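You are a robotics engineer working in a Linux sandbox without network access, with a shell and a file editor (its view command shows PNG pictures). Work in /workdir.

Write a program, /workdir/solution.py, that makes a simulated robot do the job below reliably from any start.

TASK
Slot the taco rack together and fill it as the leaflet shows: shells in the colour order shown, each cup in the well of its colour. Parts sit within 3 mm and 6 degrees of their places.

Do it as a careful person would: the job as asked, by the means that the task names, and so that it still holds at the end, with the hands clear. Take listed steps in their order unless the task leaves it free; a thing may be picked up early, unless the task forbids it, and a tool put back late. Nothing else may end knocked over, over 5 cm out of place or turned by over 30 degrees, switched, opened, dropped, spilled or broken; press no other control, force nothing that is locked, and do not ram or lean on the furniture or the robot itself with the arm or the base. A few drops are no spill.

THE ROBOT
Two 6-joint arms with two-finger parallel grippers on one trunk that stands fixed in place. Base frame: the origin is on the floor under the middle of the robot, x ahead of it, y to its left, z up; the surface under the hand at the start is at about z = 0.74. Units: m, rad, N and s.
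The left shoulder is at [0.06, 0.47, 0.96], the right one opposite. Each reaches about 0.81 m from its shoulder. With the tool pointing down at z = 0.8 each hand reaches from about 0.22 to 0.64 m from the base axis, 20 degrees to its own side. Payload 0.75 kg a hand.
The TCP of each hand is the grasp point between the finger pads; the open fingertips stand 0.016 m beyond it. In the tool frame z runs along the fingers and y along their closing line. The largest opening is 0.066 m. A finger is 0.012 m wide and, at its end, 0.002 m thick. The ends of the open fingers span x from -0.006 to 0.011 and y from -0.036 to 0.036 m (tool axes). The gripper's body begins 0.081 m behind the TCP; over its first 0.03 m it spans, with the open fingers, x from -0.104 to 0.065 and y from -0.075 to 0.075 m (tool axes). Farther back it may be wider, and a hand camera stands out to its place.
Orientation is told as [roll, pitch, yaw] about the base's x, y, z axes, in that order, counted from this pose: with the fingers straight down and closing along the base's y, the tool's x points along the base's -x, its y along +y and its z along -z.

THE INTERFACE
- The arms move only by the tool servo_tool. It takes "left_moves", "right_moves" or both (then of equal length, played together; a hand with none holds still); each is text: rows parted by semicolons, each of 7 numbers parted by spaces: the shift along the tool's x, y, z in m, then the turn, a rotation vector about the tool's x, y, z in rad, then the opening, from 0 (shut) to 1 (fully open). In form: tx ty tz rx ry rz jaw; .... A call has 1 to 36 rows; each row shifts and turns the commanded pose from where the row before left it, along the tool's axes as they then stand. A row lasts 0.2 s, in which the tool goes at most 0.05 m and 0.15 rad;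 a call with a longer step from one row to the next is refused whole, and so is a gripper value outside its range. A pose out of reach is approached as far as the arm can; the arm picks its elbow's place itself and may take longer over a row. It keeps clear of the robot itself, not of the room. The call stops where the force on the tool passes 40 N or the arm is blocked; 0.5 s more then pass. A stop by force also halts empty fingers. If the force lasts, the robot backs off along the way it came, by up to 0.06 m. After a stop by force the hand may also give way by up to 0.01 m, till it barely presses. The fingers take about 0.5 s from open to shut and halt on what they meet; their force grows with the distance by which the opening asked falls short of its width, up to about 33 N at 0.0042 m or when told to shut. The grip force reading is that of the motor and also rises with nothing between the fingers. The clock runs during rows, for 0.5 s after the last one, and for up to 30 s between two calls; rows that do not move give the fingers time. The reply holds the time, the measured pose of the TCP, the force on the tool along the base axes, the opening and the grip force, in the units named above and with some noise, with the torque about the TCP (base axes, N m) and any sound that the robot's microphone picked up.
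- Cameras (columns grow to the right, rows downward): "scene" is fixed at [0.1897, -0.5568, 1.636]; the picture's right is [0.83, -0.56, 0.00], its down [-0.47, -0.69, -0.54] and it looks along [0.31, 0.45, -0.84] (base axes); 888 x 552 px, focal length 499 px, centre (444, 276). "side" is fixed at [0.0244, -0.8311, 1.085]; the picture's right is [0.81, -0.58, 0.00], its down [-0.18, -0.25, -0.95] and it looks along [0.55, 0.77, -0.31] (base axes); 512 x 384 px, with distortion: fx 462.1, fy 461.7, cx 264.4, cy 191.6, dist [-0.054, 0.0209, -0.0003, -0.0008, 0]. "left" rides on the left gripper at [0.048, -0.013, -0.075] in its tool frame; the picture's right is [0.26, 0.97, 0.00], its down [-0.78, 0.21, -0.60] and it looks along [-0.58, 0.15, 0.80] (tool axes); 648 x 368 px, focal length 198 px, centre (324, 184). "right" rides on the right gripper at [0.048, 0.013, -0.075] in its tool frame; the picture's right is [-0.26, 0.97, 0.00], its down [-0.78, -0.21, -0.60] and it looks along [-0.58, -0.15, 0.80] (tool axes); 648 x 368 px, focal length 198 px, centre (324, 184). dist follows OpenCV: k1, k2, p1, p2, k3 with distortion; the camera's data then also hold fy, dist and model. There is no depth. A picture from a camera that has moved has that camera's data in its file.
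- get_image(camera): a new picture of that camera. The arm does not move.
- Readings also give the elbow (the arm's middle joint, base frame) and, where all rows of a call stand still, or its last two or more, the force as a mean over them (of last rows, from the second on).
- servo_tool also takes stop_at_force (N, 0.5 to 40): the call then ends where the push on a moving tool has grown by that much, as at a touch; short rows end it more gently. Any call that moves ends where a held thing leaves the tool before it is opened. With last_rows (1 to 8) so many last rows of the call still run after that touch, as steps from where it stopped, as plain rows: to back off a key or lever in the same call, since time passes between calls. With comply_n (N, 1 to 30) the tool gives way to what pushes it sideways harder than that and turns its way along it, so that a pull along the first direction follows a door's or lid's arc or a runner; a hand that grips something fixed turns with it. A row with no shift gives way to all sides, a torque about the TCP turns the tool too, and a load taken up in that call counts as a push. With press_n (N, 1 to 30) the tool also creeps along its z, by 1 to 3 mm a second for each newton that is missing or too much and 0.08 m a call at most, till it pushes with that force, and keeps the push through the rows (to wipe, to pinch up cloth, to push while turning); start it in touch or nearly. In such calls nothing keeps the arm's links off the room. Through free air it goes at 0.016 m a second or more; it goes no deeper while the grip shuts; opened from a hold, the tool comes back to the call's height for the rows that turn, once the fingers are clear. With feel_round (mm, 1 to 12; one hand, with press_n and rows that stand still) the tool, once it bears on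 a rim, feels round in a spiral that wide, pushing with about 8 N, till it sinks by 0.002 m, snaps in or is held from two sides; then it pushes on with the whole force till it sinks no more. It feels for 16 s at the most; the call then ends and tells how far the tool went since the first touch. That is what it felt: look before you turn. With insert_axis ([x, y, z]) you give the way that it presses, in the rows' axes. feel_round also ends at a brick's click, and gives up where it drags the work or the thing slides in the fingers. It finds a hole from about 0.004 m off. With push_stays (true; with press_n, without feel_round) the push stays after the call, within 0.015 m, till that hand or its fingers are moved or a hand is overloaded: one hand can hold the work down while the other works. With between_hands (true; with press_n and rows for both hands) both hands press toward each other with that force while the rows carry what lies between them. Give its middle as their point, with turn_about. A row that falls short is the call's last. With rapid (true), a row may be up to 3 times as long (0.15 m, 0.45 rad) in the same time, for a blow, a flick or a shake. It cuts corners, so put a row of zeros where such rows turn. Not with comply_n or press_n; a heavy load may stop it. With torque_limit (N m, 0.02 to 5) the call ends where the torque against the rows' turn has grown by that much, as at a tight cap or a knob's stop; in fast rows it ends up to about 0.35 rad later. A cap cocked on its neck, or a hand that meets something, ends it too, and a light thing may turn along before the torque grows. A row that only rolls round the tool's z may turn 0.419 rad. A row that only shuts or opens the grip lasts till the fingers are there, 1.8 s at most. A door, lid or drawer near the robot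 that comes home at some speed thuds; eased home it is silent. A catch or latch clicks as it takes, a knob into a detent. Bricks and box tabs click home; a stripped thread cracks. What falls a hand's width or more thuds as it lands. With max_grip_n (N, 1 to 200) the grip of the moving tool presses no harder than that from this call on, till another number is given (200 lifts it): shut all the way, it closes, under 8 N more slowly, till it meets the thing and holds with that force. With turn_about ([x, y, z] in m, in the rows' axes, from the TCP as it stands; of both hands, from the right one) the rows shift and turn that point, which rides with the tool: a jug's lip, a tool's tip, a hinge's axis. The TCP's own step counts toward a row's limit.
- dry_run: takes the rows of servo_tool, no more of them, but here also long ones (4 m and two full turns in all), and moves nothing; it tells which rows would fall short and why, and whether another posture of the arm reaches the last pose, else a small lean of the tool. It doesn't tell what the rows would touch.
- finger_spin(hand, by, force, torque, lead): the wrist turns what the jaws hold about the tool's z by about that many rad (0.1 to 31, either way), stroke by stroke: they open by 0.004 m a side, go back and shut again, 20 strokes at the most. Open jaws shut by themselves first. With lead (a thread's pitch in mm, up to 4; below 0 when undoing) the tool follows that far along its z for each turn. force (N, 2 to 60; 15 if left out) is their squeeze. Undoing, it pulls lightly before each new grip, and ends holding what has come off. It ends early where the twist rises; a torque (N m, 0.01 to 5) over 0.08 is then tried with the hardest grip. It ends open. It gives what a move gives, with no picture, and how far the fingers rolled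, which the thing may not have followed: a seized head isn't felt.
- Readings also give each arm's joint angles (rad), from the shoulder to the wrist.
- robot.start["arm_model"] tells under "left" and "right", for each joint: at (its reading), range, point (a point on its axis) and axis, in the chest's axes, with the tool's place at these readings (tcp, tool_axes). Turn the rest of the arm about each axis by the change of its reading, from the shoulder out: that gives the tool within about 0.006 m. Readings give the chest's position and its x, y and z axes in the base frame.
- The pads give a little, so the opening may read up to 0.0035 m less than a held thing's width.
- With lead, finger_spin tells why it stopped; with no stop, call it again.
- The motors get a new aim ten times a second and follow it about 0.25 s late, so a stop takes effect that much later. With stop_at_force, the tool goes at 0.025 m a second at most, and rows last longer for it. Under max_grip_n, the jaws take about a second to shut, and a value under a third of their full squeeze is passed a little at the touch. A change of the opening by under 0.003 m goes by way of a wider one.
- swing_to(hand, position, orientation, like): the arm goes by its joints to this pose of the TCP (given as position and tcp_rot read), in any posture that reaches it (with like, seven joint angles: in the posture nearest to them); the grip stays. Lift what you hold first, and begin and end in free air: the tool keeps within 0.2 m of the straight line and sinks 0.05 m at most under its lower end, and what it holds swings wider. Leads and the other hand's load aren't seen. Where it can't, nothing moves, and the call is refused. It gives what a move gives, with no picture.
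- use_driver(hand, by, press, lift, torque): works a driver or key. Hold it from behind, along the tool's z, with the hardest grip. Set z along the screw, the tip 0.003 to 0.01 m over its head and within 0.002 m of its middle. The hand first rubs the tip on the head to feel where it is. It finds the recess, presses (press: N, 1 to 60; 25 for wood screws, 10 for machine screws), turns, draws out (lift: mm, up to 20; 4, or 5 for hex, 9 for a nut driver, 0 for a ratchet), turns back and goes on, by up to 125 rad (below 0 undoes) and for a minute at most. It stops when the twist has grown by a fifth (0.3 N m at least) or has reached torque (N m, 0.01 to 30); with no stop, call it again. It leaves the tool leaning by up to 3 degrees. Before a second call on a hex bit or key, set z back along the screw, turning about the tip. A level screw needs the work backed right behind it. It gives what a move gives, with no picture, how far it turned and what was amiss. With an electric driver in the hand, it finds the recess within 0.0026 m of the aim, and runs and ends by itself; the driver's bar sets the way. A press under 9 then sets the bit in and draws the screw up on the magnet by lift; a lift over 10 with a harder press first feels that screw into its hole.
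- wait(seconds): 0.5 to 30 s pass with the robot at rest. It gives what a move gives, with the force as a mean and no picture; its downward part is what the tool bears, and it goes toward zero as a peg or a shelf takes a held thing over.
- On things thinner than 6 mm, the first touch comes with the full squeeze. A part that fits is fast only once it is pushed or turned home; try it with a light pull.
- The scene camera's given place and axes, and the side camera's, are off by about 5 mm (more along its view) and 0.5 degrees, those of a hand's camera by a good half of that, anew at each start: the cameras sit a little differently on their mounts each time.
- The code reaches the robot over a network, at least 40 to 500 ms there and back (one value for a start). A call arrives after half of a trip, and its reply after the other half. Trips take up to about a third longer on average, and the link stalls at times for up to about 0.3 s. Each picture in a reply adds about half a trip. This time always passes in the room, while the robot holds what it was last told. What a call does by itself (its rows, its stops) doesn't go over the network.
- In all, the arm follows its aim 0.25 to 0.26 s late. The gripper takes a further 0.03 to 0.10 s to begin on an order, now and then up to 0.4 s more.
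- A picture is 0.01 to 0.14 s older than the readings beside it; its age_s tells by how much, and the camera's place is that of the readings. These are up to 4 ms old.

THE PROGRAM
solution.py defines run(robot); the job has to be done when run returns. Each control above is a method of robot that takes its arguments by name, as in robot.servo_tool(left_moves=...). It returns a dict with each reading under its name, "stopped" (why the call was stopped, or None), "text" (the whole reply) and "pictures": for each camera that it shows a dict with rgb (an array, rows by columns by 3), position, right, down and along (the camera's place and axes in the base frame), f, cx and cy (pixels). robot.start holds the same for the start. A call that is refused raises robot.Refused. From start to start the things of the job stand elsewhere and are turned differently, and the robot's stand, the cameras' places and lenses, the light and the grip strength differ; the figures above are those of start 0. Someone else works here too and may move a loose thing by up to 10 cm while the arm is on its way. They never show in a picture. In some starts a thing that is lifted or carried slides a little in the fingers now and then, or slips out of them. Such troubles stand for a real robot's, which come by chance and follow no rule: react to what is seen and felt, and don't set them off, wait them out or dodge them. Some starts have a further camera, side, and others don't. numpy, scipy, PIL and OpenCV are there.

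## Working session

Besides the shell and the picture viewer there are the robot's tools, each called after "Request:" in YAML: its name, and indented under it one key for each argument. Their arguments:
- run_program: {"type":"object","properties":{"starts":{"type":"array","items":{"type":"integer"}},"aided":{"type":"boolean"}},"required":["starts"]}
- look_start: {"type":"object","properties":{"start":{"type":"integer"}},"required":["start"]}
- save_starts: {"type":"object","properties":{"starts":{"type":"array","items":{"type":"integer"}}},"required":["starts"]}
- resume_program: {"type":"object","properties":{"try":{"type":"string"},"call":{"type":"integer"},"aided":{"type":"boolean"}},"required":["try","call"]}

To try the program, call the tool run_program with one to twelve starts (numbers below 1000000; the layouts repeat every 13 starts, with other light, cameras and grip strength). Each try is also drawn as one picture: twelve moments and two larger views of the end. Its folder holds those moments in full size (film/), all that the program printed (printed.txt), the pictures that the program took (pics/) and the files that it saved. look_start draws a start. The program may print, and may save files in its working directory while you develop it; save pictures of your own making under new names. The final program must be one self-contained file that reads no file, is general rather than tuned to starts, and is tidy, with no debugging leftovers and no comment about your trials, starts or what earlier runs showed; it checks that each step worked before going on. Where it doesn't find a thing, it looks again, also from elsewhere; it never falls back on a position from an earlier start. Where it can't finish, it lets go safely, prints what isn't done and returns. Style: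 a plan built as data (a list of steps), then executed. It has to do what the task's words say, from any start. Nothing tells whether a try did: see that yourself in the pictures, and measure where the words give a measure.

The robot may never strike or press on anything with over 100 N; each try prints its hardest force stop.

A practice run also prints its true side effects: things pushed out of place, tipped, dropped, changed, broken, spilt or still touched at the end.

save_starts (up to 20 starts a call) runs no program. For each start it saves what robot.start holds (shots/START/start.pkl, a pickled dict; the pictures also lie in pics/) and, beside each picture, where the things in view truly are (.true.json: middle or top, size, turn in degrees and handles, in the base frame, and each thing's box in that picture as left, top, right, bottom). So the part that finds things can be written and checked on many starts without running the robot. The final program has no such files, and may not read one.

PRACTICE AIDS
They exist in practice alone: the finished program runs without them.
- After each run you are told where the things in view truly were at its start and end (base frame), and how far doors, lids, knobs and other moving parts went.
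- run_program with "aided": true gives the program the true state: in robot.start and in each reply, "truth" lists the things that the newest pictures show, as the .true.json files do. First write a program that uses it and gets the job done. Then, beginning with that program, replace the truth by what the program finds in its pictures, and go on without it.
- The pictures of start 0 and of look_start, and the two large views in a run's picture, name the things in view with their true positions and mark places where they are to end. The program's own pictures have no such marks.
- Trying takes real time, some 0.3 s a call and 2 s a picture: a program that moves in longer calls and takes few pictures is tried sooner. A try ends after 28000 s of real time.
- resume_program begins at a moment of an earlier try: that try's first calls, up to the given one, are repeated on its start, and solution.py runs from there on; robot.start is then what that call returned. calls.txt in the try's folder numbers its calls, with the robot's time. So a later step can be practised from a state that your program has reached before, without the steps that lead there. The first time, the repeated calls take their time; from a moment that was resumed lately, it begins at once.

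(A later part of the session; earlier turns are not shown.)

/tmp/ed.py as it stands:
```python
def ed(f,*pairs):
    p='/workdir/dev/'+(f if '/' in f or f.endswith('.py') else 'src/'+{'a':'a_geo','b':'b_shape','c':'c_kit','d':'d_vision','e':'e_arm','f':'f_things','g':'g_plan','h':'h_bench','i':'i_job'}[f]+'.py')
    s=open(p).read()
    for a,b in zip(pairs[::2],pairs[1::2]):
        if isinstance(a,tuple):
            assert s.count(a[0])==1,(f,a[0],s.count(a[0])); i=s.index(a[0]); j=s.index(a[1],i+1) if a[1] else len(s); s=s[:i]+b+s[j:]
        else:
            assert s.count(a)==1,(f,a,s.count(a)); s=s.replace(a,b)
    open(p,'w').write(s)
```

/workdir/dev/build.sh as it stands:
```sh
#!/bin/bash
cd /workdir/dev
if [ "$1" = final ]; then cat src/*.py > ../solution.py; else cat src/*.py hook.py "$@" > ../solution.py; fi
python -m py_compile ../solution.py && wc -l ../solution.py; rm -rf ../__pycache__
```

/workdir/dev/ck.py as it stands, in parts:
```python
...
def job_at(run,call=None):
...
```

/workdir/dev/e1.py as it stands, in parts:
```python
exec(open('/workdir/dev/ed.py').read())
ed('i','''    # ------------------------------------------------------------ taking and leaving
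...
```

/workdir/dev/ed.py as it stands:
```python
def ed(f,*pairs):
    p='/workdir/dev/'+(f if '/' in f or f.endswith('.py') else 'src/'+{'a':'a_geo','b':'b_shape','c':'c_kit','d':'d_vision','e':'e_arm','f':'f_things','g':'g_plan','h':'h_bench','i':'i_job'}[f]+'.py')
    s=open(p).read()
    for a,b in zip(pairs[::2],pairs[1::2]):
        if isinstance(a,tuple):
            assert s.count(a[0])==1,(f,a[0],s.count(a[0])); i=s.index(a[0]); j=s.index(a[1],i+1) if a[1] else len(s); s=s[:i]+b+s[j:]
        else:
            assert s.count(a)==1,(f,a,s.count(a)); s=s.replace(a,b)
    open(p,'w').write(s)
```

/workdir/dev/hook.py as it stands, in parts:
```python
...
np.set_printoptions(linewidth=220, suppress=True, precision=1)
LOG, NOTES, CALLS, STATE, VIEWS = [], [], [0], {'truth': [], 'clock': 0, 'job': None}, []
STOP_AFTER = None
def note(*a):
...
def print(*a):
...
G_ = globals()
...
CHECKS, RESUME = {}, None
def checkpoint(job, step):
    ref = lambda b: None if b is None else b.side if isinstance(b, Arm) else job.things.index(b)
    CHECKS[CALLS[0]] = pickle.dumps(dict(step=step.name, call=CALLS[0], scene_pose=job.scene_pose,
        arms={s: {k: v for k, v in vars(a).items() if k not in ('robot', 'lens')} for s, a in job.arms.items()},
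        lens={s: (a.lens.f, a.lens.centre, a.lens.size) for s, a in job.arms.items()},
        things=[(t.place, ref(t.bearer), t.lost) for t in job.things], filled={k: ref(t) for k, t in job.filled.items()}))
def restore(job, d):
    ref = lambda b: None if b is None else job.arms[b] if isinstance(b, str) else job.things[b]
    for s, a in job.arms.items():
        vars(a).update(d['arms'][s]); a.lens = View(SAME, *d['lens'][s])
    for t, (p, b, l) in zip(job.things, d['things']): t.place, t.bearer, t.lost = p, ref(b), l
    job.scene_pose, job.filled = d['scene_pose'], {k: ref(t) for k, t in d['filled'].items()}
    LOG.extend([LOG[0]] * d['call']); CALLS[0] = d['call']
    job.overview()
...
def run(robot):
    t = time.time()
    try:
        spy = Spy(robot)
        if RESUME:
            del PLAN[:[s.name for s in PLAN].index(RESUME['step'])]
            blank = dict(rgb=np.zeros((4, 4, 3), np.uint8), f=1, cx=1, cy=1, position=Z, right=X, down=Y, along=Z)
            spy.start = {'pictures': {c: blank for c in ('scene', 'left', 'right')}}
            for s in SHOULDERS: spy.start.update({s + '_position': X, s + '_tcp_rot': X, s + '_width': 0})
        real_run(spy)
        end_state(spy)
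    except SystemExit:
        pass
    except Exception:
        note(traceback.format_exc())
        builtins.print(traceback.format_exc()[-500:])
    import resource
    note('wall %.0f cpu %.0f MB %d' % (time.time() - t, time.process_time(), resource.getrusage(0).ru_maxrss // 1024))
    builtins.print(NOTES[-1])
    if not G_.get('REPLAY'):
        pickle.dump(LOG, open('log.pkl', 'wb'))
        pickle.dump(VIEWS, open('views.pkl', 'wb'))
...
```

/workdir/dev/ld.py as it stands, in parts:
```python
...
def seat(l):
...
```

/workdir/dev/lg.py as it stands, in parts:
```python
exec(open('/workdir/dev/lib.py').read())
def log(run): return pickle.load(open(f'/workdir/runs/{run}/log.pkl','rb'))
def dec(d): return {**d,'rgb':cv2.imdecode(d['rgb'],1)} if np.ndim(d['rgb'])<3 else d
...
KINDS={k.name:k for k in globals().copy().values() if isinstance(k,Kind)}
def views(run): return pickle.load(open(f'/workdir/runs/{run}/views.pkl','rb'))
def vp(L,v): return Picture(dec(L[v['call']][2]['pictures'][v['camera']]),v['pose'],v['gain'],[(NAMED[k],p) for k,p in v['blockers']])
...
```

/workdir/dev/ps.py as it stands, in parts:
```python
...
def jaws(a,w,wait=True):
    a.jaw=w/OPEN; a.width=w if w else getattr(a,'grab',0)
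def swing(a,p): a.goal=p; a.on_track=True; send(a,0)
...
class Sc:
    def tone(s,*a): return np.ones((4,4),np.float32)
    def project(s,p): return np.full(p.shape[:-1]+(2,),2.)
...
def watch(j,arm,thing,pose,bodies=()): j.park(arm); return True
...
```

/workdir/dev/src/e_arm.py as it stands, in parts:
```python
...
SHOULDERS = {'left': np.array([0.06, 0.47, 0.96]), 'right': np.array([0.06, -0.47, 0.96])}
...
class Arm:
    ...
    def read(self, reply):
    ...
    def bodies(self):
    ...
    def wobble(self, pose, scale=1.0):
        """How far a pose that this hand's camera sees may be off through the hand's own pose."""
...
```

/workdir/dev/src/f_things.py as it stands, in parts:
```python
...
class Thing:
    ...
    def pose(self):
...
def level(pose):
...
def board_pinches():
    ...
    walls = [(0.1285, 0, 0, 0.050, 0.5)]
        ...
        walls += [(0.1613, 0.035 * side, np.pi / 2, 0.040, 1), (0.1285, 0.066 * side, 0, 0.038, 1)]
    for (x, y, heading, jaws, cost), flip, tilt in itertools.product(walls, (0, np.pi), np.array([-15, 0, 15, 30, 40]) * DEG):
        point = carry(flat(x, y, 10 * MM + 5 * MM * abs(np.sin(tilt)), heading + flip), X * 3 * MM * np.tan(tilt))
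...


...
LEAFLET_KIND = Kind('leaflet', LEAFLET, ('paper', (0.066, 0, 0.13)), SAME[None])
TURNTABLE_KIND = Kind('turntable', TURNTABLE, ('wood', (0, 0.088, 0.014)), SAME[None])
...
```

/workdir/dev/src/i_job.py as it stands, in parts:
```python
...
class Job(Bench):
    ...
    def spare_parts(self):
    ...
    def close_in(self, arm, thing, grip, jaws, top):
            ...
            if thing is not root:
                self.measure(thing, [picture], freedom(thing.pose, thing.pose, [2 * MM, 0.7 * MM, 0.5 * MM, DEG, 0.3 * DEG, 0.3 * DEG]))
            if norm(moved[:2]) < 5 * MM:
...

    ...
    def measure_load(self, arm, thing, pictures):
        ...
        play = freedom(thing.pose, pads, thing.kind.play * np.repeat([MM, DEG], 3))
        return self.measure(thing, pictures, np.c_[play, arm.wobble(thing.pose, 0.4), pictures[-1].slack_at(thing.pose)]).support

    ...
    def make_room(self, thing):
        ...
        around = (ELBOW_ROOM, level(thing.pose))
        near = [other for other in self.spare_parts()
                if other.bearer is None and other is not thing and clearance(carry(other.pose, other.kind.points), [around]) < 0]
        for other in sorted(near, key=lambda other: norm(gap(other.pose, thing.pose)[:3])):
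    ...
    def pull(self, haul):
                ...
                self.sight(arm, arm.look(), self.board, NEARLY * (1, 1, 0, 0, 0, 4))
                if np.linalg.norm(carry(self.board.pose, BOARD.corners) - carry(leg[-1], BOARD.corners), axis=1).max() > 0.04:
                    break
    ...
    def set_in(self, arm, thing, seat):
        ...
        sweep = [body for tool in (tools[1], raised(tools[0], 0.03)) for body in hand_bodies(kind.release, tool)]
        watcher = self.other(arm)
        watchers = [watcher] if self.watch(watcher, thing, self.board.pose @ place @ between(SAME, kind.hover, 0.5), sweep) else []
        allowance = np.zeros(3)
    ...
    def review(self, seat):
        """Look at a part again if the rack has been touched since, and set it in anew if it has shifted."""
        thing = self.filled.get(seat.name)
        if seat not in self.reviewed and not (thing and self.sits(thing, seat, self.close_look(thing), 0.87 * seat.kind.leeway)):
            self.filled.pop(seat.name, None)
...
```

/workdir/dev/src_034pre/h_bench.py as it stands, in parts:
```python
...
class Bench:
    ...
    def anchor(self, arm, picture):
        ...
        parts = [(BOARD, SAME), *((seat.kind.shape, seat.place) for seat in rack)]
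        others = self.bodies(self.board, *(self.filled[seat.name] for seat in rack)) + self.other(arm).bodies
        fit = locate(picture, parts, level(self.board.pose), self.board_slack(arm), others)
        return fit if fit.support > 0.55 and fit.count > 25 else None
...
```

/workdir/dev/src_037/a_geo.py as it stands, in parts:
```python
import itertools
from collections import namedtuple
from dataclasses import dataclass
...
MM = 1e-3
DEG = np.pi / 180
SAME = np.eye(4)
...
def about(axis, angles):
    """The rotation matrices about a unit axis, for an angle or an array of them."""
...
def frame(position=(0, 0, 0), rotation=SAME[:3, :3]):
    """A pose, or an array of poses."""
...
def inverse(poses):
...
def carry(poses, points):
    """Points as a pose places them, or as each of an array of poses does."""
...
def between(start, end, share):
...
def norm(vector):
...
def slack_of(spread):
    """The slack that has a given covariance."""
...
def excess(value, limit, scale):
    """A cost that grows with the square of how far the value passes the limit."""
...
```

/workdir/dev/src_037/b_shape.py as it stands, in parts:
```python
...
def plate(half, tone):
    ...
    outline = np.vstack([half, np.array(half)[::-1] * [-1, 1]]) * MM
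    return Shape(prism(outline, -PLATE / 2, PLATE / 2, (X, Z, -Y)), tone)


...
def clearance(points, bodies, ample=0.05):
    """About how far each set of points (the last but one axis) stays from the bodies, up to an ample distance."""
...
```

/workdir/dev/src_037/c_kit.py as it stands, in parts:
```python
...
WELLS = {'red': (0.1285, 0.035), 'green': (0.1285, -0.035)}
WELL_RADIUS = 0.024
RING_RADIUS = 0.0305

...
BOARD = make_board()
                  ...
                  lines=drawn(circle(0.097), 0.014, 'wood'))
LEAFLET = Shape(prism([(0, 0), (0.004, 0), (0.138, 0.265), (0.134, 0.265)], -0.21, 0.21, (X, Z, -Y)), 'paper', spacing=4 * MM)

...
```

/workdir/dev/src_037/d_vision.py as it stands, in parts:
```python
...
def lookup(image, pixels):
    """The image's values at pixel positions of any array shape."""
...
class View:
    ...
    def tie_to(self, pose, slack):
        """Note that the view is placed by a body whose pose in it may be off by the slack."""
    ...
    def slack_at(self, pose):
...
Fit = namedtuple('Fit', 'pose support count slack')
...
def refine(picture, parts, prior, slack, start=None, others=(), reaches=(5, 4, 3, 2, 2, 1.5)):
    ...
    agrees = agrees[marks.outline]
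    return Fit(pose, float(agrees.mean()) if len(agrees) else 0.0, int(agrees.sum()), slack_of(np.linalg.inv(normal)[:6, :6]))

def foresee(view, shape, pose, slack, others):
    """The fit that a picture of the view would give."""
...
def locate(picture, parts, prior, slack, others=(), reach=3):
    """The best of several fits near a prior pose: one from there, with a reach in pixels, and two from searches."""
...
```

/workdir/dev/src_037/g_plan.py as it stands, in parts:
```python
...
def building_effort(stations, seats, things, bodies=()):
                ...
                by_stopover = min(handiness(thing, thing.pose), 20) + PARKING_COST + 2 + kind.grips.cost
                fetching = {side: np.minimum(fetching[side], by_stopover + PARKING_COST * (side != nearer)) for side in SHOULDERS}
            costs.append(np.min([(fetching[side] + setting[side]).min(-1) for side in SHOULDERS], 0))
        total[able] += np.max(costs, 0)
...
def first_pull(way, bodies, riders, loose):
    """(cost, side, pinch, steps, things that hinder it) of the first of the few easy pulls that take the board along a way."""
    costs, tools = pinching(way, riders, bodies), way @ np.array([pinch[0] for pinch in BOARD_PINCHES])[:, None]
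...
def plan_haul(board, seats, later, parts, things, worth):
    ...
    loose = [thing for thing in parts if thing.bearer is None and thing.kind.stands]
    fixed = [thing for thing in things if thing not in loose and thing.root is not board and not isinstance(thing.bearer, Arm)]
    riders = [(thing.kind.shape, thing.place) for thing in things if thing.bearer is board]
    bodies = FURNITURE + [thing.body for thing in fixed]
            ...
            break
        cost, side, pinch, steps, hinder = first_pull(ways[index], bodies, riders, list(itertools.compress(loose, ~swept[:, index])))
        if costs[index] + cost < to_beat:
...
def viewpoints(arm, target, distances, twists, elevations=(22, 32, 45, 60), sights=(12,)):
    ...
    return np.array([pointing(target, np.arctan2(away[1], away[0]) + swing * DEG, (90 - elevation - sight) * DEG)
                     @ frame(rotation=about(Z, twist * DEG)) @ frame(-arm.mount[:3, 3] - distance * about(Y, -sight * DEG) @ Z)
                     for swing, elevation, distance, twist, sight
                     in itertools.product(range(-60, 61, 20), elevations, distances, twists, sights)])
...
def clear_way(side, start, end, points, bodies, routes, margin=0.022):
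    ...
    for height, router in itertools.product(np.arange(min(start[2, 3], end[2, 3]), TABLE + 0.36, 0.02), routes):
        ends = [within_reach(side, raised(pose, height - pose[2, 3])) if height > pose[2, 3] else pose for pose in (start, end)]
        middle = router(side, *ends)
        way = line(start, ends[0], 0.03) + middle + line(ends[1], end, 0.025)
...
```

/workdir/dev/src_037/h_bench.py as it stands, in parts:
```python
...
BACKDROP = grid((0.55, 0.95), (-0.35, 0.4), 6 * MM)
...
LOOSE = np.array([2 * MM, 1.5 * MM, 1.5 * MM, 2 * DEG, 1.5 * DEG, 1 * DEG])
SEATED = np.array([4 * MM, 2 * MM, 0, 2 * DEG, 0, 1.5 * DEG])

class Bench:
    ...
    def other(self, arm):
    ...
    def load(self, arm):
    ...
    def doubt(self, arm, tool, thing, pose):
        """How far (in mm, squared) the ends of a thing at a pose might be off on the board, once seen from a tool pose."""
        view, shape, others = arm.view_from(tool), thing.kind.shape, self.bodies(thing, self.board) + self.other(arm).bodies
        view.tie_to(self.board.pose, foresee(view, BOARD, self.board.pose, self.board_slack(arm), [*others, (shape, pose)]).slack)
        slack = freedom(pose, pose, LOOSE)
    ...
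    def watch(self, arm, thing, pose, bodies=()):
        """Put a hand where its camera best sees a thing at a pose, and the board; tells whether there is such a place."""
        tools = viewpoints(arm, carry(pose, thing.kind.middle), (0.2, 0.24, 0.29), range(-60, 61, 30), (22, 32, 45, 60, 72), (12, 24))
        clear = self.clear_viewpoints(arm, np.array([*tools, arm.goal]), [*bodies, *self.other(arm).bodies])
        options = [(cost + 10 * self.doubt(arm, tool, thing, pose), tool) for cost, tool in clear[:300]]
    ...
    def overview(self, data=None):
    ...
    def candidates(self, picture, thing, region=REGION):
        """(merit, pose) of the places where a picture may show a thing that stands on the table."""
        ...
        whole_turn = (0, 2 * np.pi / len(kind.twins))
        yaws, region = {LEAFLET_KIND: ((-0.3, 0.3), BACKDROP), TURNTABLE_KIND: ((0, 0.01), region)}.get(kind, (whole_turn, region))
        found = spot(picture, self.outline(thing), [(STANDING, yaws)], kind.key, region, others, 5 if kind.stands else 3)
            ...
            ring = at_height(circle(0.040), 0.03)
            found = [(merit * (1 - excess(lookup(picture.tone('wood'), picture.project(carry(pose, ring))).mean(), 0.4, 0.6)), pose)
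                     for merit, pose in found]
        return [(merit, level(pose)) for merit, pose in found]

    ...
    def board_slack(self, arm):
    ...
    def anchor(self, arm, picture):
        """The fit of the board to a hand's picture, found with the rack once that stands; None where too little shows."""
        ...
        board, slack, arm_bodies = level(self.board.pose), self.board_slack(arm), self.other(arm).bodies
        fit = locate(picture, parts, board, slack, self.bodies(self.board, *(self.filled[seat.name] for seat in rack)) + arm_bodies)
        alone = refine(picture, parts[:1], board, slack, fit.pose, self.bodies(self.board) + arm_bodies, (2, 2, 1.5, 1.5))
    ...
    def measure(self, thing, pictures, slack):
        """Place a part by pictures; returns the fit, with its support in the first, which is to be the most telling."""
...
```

```bash
cd /workdir/dev; export OMP_NUM_THREADS=1 OPENBLAS_NUM_THREADS=1; python - <<'P'
exec(open('/workdir/dev/ed.py').read())
ed('a', "import itertools\n", '''"""Builds the taco rack and fills it.

The program first calibrates both hand cameras and the arms' joint readings on the board. It finds things by fitting
their shapes to pictures, slides the board to where the arms work well, and sets each part in while the other hand's
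camera watches. The plan, a list of steps, stands at the end of the file.
"""
import itertools
''')
ed('c', "WELL_RADIUS = 0.024\n", "", "(X, Z, -Y)), 'paper', spacing=4 * MM)", "(X, Z, -Y)),\n                'paper', spacing=4 * MM)")
ed('d', "    return Fit(pose, float(agrees.mean()) if len(agrees) else 0.0, int(agrees.sum()), slack_of(", "    support = float(agrees.mean()) if len(agrees) else 0.0\n    return Fit(pose, support, int(agrees.sum()), slack_of(")
ed('f', "    for (x, y, heading, jaws, cost), flip, tilt in itertools.product(walls, (0, np.pi), np.array([-15, 0, 15, 30, 40]) * DEG):", "    tilts = np.array([-15, 0, 15, 30, 40]) * DEG\n    for (x, y, heading, jaws, cost), flip, tilt in itertools.product(walls, (0, np.pi), tilts):")
ed('g', "PARKING_COST * (side != nearer)) for side in SHOULDERS}", "PARKING_COST * (side != nearer))\n                            for side in SHOULDERS}",
   "of the first of the few easy pulls that take the board along a way.", "of the first of the pulls that take the board along a way.",
   "    fixed = [thing for thing in things if thing not in loose", "    fixed = [thing for thing in things\n             if thing not in loose",
   "        cost, side, pinch, steps, hinder = first_pull(ways[index], bodies, riders, list(itertools.compress(loose, ~swept[:, index])))",
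   "        staying = list(itertools.compress(loose, ~swept[:, index]))\n        cost, side, pinch, steps, hinder = first_pull(ways[index], bodies, riders, staying)",
   "about(Z, twist * DEG)) @ frame(-arm.mount", "about(Z, twist * DEG))\n                     @ frame(-arm.mount",
   "if height > pose[2, 3] else pose for pose in (start, end)]", "if height > pose[2, 3] else pose\n                for pose in (start, end)]")
ed('h', "        view.tie_to(self.board.pose, foresee(view, BOARD, self.board.pose, self.board_slack(arm), [*others, (shape, pose)]).slack)",
   "        anchor = foresee(view, BOARD, self.board.pose, self.board_slack(arm), [*others, (shape, pose)])\n        view.tie_to(self.board.pose, anchor.slack)",
   "range(-60, 61, 30), (22, 32, 45, 60, 72), (12, 24))", "range(-60, 61, 30),\n                           (22, 32, 45, 60, 72), (12, 24))",
   "        yaws, region = {LEAFLET_KIND: ((-0.3, 0.3), BACKDROP), TURNTABLE_KIND: ((0, 0.01), region)}.get(kind, (whole_turn, region))",
   "        special = {LEAFLET_KIND: ((-0.3, 0.3), BACKDROP), TURNTABLE_KIND: ((0, 0.01), region)}\n        yaws, region = special.get(kind, (whole_turn, region))",
   ("            found = [(merit * (1 - excess(", "        return [(merit, level(pose))"),
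   """            woods = [lookup(picture.tone('wood'), picture.project(carry(pose, ring))).mean() for _, pose in found]
            found = [(merit * (1 - excess(wood, 0.4, 0.6)), pose) for (merit, pose), wood in zip(found, woods)]
""",
   "        fit = locate(picture, parts, board, slack, self.bodies(self.board, *(self.filled[seat.name] for seat in rack)) + arm_bodies)",
   "        others = self.bodies(self.board, *(self.filled[seat.name] for seat in rack))\n        fit = locate(picture, parts, board, slack, others + arm_bodies)",
   "SEATED = np.array(", "RESTING = np.array([2 * MM, 0.7 * MM, 0.5 * MM, DEG, 0.3 * DEG, 0.3 * DEG])\nSEATED = np.array(")
ed('i', "[2 * MM, 0.7 * MM, 0.5 * MM, DEG, 0.3 * DEG, 0.3 * DEG]))", "RESTING))",
   "        return self.measure(thing, pictures, np.c_[play, arm.wobble(thing.pose, 0.4), pictures[-1].slack_at(thing.pose)]).support",
   "        slack = np.c_[play, arm.wobble(thing.pose, 0.4), pictures[-1].slack_at(thing.pose)]\n        return self.measure(thing, pictures, slack).support",
   """        near = [other for other in self.spare_parts()
                if other.bearer is None and other is not thing and clearance(""", """        near = [other for other in self.spare_parts() if other.bearer is None and other is not thing
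                and clearance(""",
   "                if np.linalg.norm(carry(self.board.pose, BOARD.corners) - carry(leg[-1], BOARD.corners), axis=1).max() > 0.04:",
   "                astray = carry(self.board.pose, BOARD.corners) - carry(leg[-1], BOARD.corners)\n                if np.linalg.norm(astray, axis=1).max() > 0.04:",
   """        watcher = self.other(arm)
        watchers = [watcher] if self.watch(watcher, thing, self.board.pose @ place @ between(SAME, kind.hover, 0.5), sweep) else []""",
   """        watcher, halfway = self.other(arm), self.board.pose @ place @ between(SAME, kind.hover, 0.5)
        watchers = [watcher] if self.watch(watcher, thing, halfway, sweep) else []""",
   """        thing = self.filled.get(seat.name)
        if seat not in self.reviewed and not (thing""", """        if seat in self.reviewed:
            return
        thing = self.filled.get(seat.name)
        if not (thing""")
ed('hook.py', "LOG, NOTES, CALLS, STATE, VIEWS = [], [], [0], {'truth': [], 'clock': 0, 'job': None}, []", """class Tape:
    def __init__(s, name): s.name, s.f = name, None
    def append(s, item):
        if globals().get('REPLAY'): return
        s.f = s.f or open(s.name, 'wb')
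        s.f.write((item + '\\n').encode()) if isinstance(item, str) else pickle.dump(item, s.f)
        s.f.flush()
LOG, NOTES, CALLS, STATE, VIEWS = Tape('log.pkl'), Tape('notes.txt'), [0], {'truth': [], 'clock': 0, 'job': None}, Tape('views.pkl')""",
 "    LOG.extend([LOG[0]] * d['call']); CALLS[0]", "    [LOG.append(('start', {}, {})) for _ in range(d['call'])]; CALLS[0]",
 "filled={k: ref(t) for k, t in job.filled.items()}))", "filled={k: ref(t) for k, t in job.filled.items()}))\n    if not G_.get('REPLAY'): pickle.dump(CHECKS, open('checks.pkl', 'wb'))",
 ("    note('wall %.0f cpu", None), "    print('wall %.0f cpu %.0f MB %d' % (time.time() - t, time.process_time(), resource.getrusage(0).ru_maxrss // 1024))\n")
ed('lg.py', "def log(run): return pickle.load(open(f'/workdir/runs/{run}/log.pkl','rb'))", """def tape(path):
    f,out=open(path,'rb'),[]
    while f.peek(1): out.append(pickle.load(f))
    return out[0] if len(out)==1 and isinstance(out[0],list) else out
def log(run): return tape(f'/workdir/runs/{run}/log.pkl')""", "pickle.load(open(f'/workdir/runs/{run}/views.pkl','rb'))", "tape(f'/workdir/runs/{run}/views.pkl')")
ed('ps.py', "a.width=w if w else getattr(a,'grab',0)", "a.width=w if w else a.grab")
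P
./build.sh final; cat mock.py | head -50; python ps.py 0 3 5
```

```text
2264 ../solution.py
"""kinematic stand-in for the robot: catches coding and planning errors only"""
import sys,glob,os
_n='__mock__'
src=''.join(open(f).read() for f in sorted(glob.glob('/workdir/dev/src/*.py')))+open('/workdir/dev/hook.py').read()
open('/tmp/mock_sol.py','w').write(src); exec(compile(src,'/tmp/mock_sol.py','exec'))
REPLAY=True
Ls=pickle.load(open('/workdir/dev/layouts.pkl','rb'))
_t=open('/workdir/dev/tp.py').read(); exec(_t[_t.index('def world'):_t.index('def draw')].replace('level(tpose(t))','level(tpose(t))'))
COL={'board':(150,95,60),'holder':(200,170,120),'leaflet':(235,232,225),'cross foot':(235,100,30),'notched rail':(30,150,150),'yellow shell':(235,175,40),'purple shell':(80,55,100),'red cup':(205,50,45),'green cup':(90,160,60)}
class Mock:
    class Refused(Exception): pass
    def __init__(s,n):
        s.st=pickle.load(open(f'/workdir/shots/{n}/start.pkl','rb')); b,h,l,p=world(n%13); s.board=b; s.things=[b,h,l]+p
        for t in p: t.put(t.pose,None)
        s.n=n; s.rng=np.random.default_rng(n); s.clock=0; s.np=0; s.worst={}
        s.a={}
        for side in SHOULDERS:
            a=type('A',(),{})(); a.side=side; a.cmd=frame(np.add(s.st[side+'_position'],(0,0,.007)),DOWN); a.w=OPEN; a.off=s.rng.normal(0,.7,6)*OFFSET_SIZES; a.load=None; s.a[side]=a; s.move(a)
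        s.start=s.reply(); s.start['pictures']={c:s.st['pictures'][c] for c in('scene','left','right')}
    def move(s,a):
        q=joints_for(a.side,a.cmd); q=np.clip(getattr(a,'q',q),q-lag(q,1),q-lag(q,-1))+s.rng.normal(0,2e-4,6); a.pose=tool_at(a.side,q+a.off); t=a.load
        if t is s.board: t.put(level(a.pose@a.rel),None)
        elif t:
            loc=inverse(s.board.pose)@t.pose; floor=0
            for seat in SEATS:
                if seat.kind is t.kind and norm(loc[:2,3]-seat.place[:2,3])<.01: floor=seat.place[2,3]
            if t.kind.cradle:
                t.place=a.hang
                if t.pose[2,3]<TABLE+floor: t.put(flat(*t.pose[:2,3],TABLE+floor,yaw_of(t.pose)),a)
            elif t.pose[2,3]<TABLE+floor: a.pose=raised(a.pose,TABLE+floor-t.pose[2,3]); q=joints_for(a.side,a.pose)-a.off
        a.q=q
    def reply(s):
        r={'stopped':None,'text':'','clock':s.clock}
        for side,a in s.a.items():
            T=tool_at(side,a.q); r.update({side+'_position':T[:3,3],side+'_tcp_rot':Rotation.from_matrix(T[:3,:3]@DOWN).as_euler('xyz'),side+'_width':a.w,side+'_joint angles':[0]*7})
        return r
    def servo_tool(s,**k):
        for side,a in s.a.items():
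            rows=[np.array(r.split(),float) for r in k.get(side+'_moves','').split(';') if r]; assert len(rows)<=36
            for r in rows:
                assert norm(r[:3])<=.05 and norm(r[3:6])<=.15
                a.cmd=a.cmd@frame(r[:3],turn(r[3:6])); s.clock+=.2; s.move(a)
                if (r[6]==0 or abs(r[6]*OPEN-CRADLE)<1e-5) and not a.load and a.w>r[6]*OPEN+1e-5:
                    tip=carry(a.pose,TIP)[None]; t=min(s.things[:1]+s.things[3:],key=lambda t:float(clearance(tip,[t.body])))
                    a.w=r[6]*OPEN
                    if clearance(tip,[t.body])<.002:
                        a.load=t
                        if t is s.board: a.w=.02; a.rel=inverse(a.pose)@t.pose
                        else:
                            a.w=np.mean(t.kind.widths) if t.kind.widths[0]>0 else .001; rel=inverse(t.pose)@a.pose
3 3 OK trouble 0 lift 6 tug 2 haul 2 worst 9 maxleave 5.0 13s
5 5 OK trouble 0 lift 5 tug 3 haul 2 worst 2 maxleave 2.0 11s
peak MB 178
```

```bash
cd /workdir/dev; export OMP_NUM_THREADS=1 OPENBLAS_NUM_THREADS=1; cat ck.py lib.py | cut -c1-220; python - <<'P'
exec(open('/workdir/dev/ck.py').read())
import pickle
C=pickle.load(open('/workdir/runs/034_start164/checks.pkl','rb')); print(sorted(C))
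P
```

```text
exec(open('/workdir/dev/tp.py').read().split("if __name__")[0])
class R0:
    blank = dict(rgb=np.zeros((4, 4, 3), np.uint8), f=1, cx=1, cy=1, position=Z, right=X, down=Y, along=Z)
    start={'pictures': {c: None for c in ('scene', 'left', 'right')}}
for c in R0.start['pictures']: R0.start['pictures'][c]=R0.blank
for s in SHOULDERS: R0.start.update({s + '_position': X, s + '_tcp_rot': X, s + '_width': 0})
def job_at(run,call=None):
    C=pickle.load(open(f'/workdir/runs/{run}/checks.pkl','rb')); call=max(c for c in C if call is None or c<=call); d=pickle.loads(C[call]); job=Job(R0)
    ref = lambda b: None if b is None else job.arms[b] if isinstance(b, str) else job.things[b]
    for s, a in job.arms.items():
        vars(a).update(d['arms'][s]); a.lens = View(SAME, *d['lens'][s])
    for t, (p, b, l) in zip(job.things, d['things']): t.place, t.bearer, t.lost = p, ref(b), l
    job.scene_pose, job.filled = d['scene_pose'], {k: ref(t) for k, t in d['filled'].items()}
    print('ck',call,d['step']); return job
import glob,pickle,sys,time,json
sys.path.insert(0,'/workdir/dev')
for _f in sorted(glob.glob('/workdir/dev/src/*.py')): exec(compile(open(_f).read(),_f,'exec'))
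from mont import mont
np.set_printoptions(linewidth=220,suppress=True,precision=2)
from scipy.spatial.transform import Rotation as Rot
def rpy(a): return Rot.from_euler('xyz',a).as_matrix()@np.diag([-1.,1,-1])
def overlay(pic,groups,k=2,crop=None,others=()):
    im=(np.clip(pic.rgb[...,::-1],0,1)**0.8*255).astype(np.uint8)
    im=cv2.resize(im,None,fx=k,fy=k,interpolation=cv2.INTER_CUBIC)
    for parts,pose,col in groups:
        m=visible_marks(pic,parts,pose,others)
        if len(m.point)==0: continue
        px,n=cast(pic,m,pose)
        for p,o in zip(px,m.outline): cv2.circle(im,(int((p[0]*k-.5)*16),int((p[1]*k-.5)*16)),12 if o else 8,col if o else (255,255,0),-1,cv2.LINE_AA,4)
    if crop is not None: im=im[int(crop[1]*k):int(crop[3]*k),int(crop[0]*k):int(crop[2]*k)]
    return im
def mount_of(start,h):
    m=start['arm_model'][h]; u,_,v=np.linalg.svd(np.array(m['tool_axes']).T)
    return inverse(frame(start[h+'_position'],u@v))@camera_pose(start['pictures'][h])
def fingers(tool,w): return [(FINGERS[s],tool@frame((0,s*w/2,0))) for s in(1,-1)]
def tpose(t):
    n=t['name']; y=t['yaw']*DEG+(np.pi/2 if n in('cross foot','taco shell','slotted holder') else 0)
    return flat(t['centre'][0],t['centre'][1],t['foot_top_z'][0],y)
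I4=np.eye(4)
def vpic(v): return Picture(v['data'],v['cam'],v['gain'],pair(FINGERS,v['width'],v['tool']))
from scipy.spatial import cKDTree
def shapefit(make,x0,views,psig,iters=(4,3,2,2,1.5,1.5),sig=2.0):
    """views: list of [pic,prior,slack,others,pose]"""
    x=np.array(x0,float); n=len(x)
    for reach in iters:
        sh=make(x); pert=[make(x+0.1*e) for e in np.eye(n)]; H=np.eye(n)/sig**2; g=(np.array(x0)-x)/sig**2; sup=[]
        for v in views:
            pic,prior,sl,others,pose=v
            f=refine(pic,[(sh,I4)],prior,sl,pose,others,(reach,reach)); v[4]=pose=f.pose; sup.append(f.support)
            m=visible_marks(pic,[(sh,I4)],pose,others,1.5)
            if len(m.point)<8: continue
            A,o,w=edge_terms(pic,m,pose,reach); w=w/(1+(o/max(.6,reach/2.5))**2)**2
            J=[]
            for p in pert:
                k=cKDTree(np.c_[p.point,p.out*.002]).query(np.c_[m.point,m.out*.002])[1]; d=p.point[k]-m.point; t=unit(p.along[k]); d-=t*(d*t).sum(1,keepdims=True)
                J.append(((d@pose[:3,:3].T)*A[:,:3]).sum(1)/0.1)
            J=np.array(J).T; B=A@sl; K=np.linalg.inv((B.T*w)@B+np.eye(sl.shape[1])); C=(J.T*w)@B
            u=np.linalg.lstsq(sl,gap(pose,prior),rcond=None)[0]
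            H+=(J.T*w)@J-C@K@C.T; g+=J.T@(w*o)-C@K@(B.T@(w*o)+u)
        x=x+np.linalg.solve(H,g); print(reach,x.round(2),'sup %.2f'%np.mean(sup))
    print('sd',np.sqrt(np.diag(np.linalg.inv(H))))
    return x
def scat(series,title='',size=(420,300),xr=None,yr=None):
    """series: list of (x,y,bgr,radius)"""
    im=np.full((size[1],size[0],3),255,np.uint8)
    xs=np.concatenate([np.ravel(s[0]) for s in series]); ys=np.concatenate([np.ravel(s[1]) for s in series])
    xr=xr or (xs.min(),xs.max()+1e-9); yr=yr or (ys.min(),ys.max()+1e-9)
    P=lambda x,y:(int(40+(x-xr[0])/(xr[1]-xr[0])*(size[0]-50)),int(size[1]-20-(y-yr[0])/(yr[1]-yr[0])*(size[1]-40)))
    for y in np.linspace(*yr,7): cv2.line(im,P(xr[0],y),P(xr[1],y),(215,215,215)); cv2.putText(im,'%.3g'%y,(0,P(0,y)[1]),0,.35,(0,0,0))
    for x in np.linspace(*xr,5): cv2.putText(im,'%.3g'%x,(P(x,0)[0]-12,size[1]-4),0,.35,(0,0,0))
    for x,y,c,r in series:
        for a,b in zip(np.ravel(x),np.ravel(y)): cv2.circle(im,P(a,b),abs(r),c,-1 if r>0 else 1,cv2.LINE_AA)
    cv2.putText(im,title,(45,12),0,.45,(0,0,0)); return im
def truth_of(n):
    out={}
    for f in sorted(glob.glob(f'/workdir/shots/{n}/pics/*.true.json')):
        d=json.load(open(f)); d=[v for v in d.values() if isinstance(v,list)][0]
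        for t in d: out[(t['name'],tuple(t['centre']))]=t
    return list(out.values())
def scene_of(n,cam='scene'):
    d=pickle.load(open(f'/workdir/shots/{n}/start.pkl','rb'))['pictures'][cam]
    return Picture(d,camera_pose(d),Picture(d,camera_pose(d)).table_gain())
def ortho(pic,img,z=.77,k=600):
    xs,ys=np.meshgrid(np.arange(.9,.1,-1/k),np.arange(.6,-.8,-1/k),indexing='ij')
    px=pic.project(np.dstack([xs,ys,xs*0+z]))
    return cv2.remap(img,(px-.5).astype(np.float32),None,cv2.INTER_LINEAR)
[0, 37, 78, 89, 108, 117, 136, 147, 173, 183, 211, 232, 242, 268, 291, 320, 330, 361, 371, 394, 404, 431, 441, 466, 475, 484, 492, 500, 508, 517]
```

```bash
cd /workdir/dev; export OMP_NUM_THREADS=1 OPENBLAS_NUM_THREADS=1; python - <<'P'
exec(open('/workdir/dev/ck.py').read()); exec(open('/workdir/dev/lg.py').read().split('\n',1)[1])
job=job_at('034_start164',475); L=log('034_start164'); V=views('034_start164')
v=[v for v in V if v['call']>475][0]; arm=job.arms[v['camera']]; p=vp(L,v)
print(job.anchor(arm,p).support, job.doubt(arm,v['pose']@inverse(arm.mount),job.parts[4],job.parts[4].pose))
c=[c for c in range(38,60) if L[c][1].get('camera')=='scene'][0]; job=job_at('034_start164',37); sc=job.overview(dec(L[c][2]['pictures']['scene']))
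for t in (job.parts[8],job.bystanders[0],job.bystanders[1]): print([round(m,2) for m,_ in job.candidates(sc,t)])
P
./build.sh final; cp -r src src_039
```

```text
ck 475 check a yellow shell in bay 3
0.8378378378378378 5.190591677621021
ck 37 slide the board to where the rack can be built
[np.float64(0.28), np.float64(0.79), np.float64(0.34), np.float64(0.15)]
[np.float64(0.7), np.float64(0.35), np.float64(0.4)]
[np.float64(0.52), np.float64(0.41), np.float64(0.44)]
2264 ../solution.py
```

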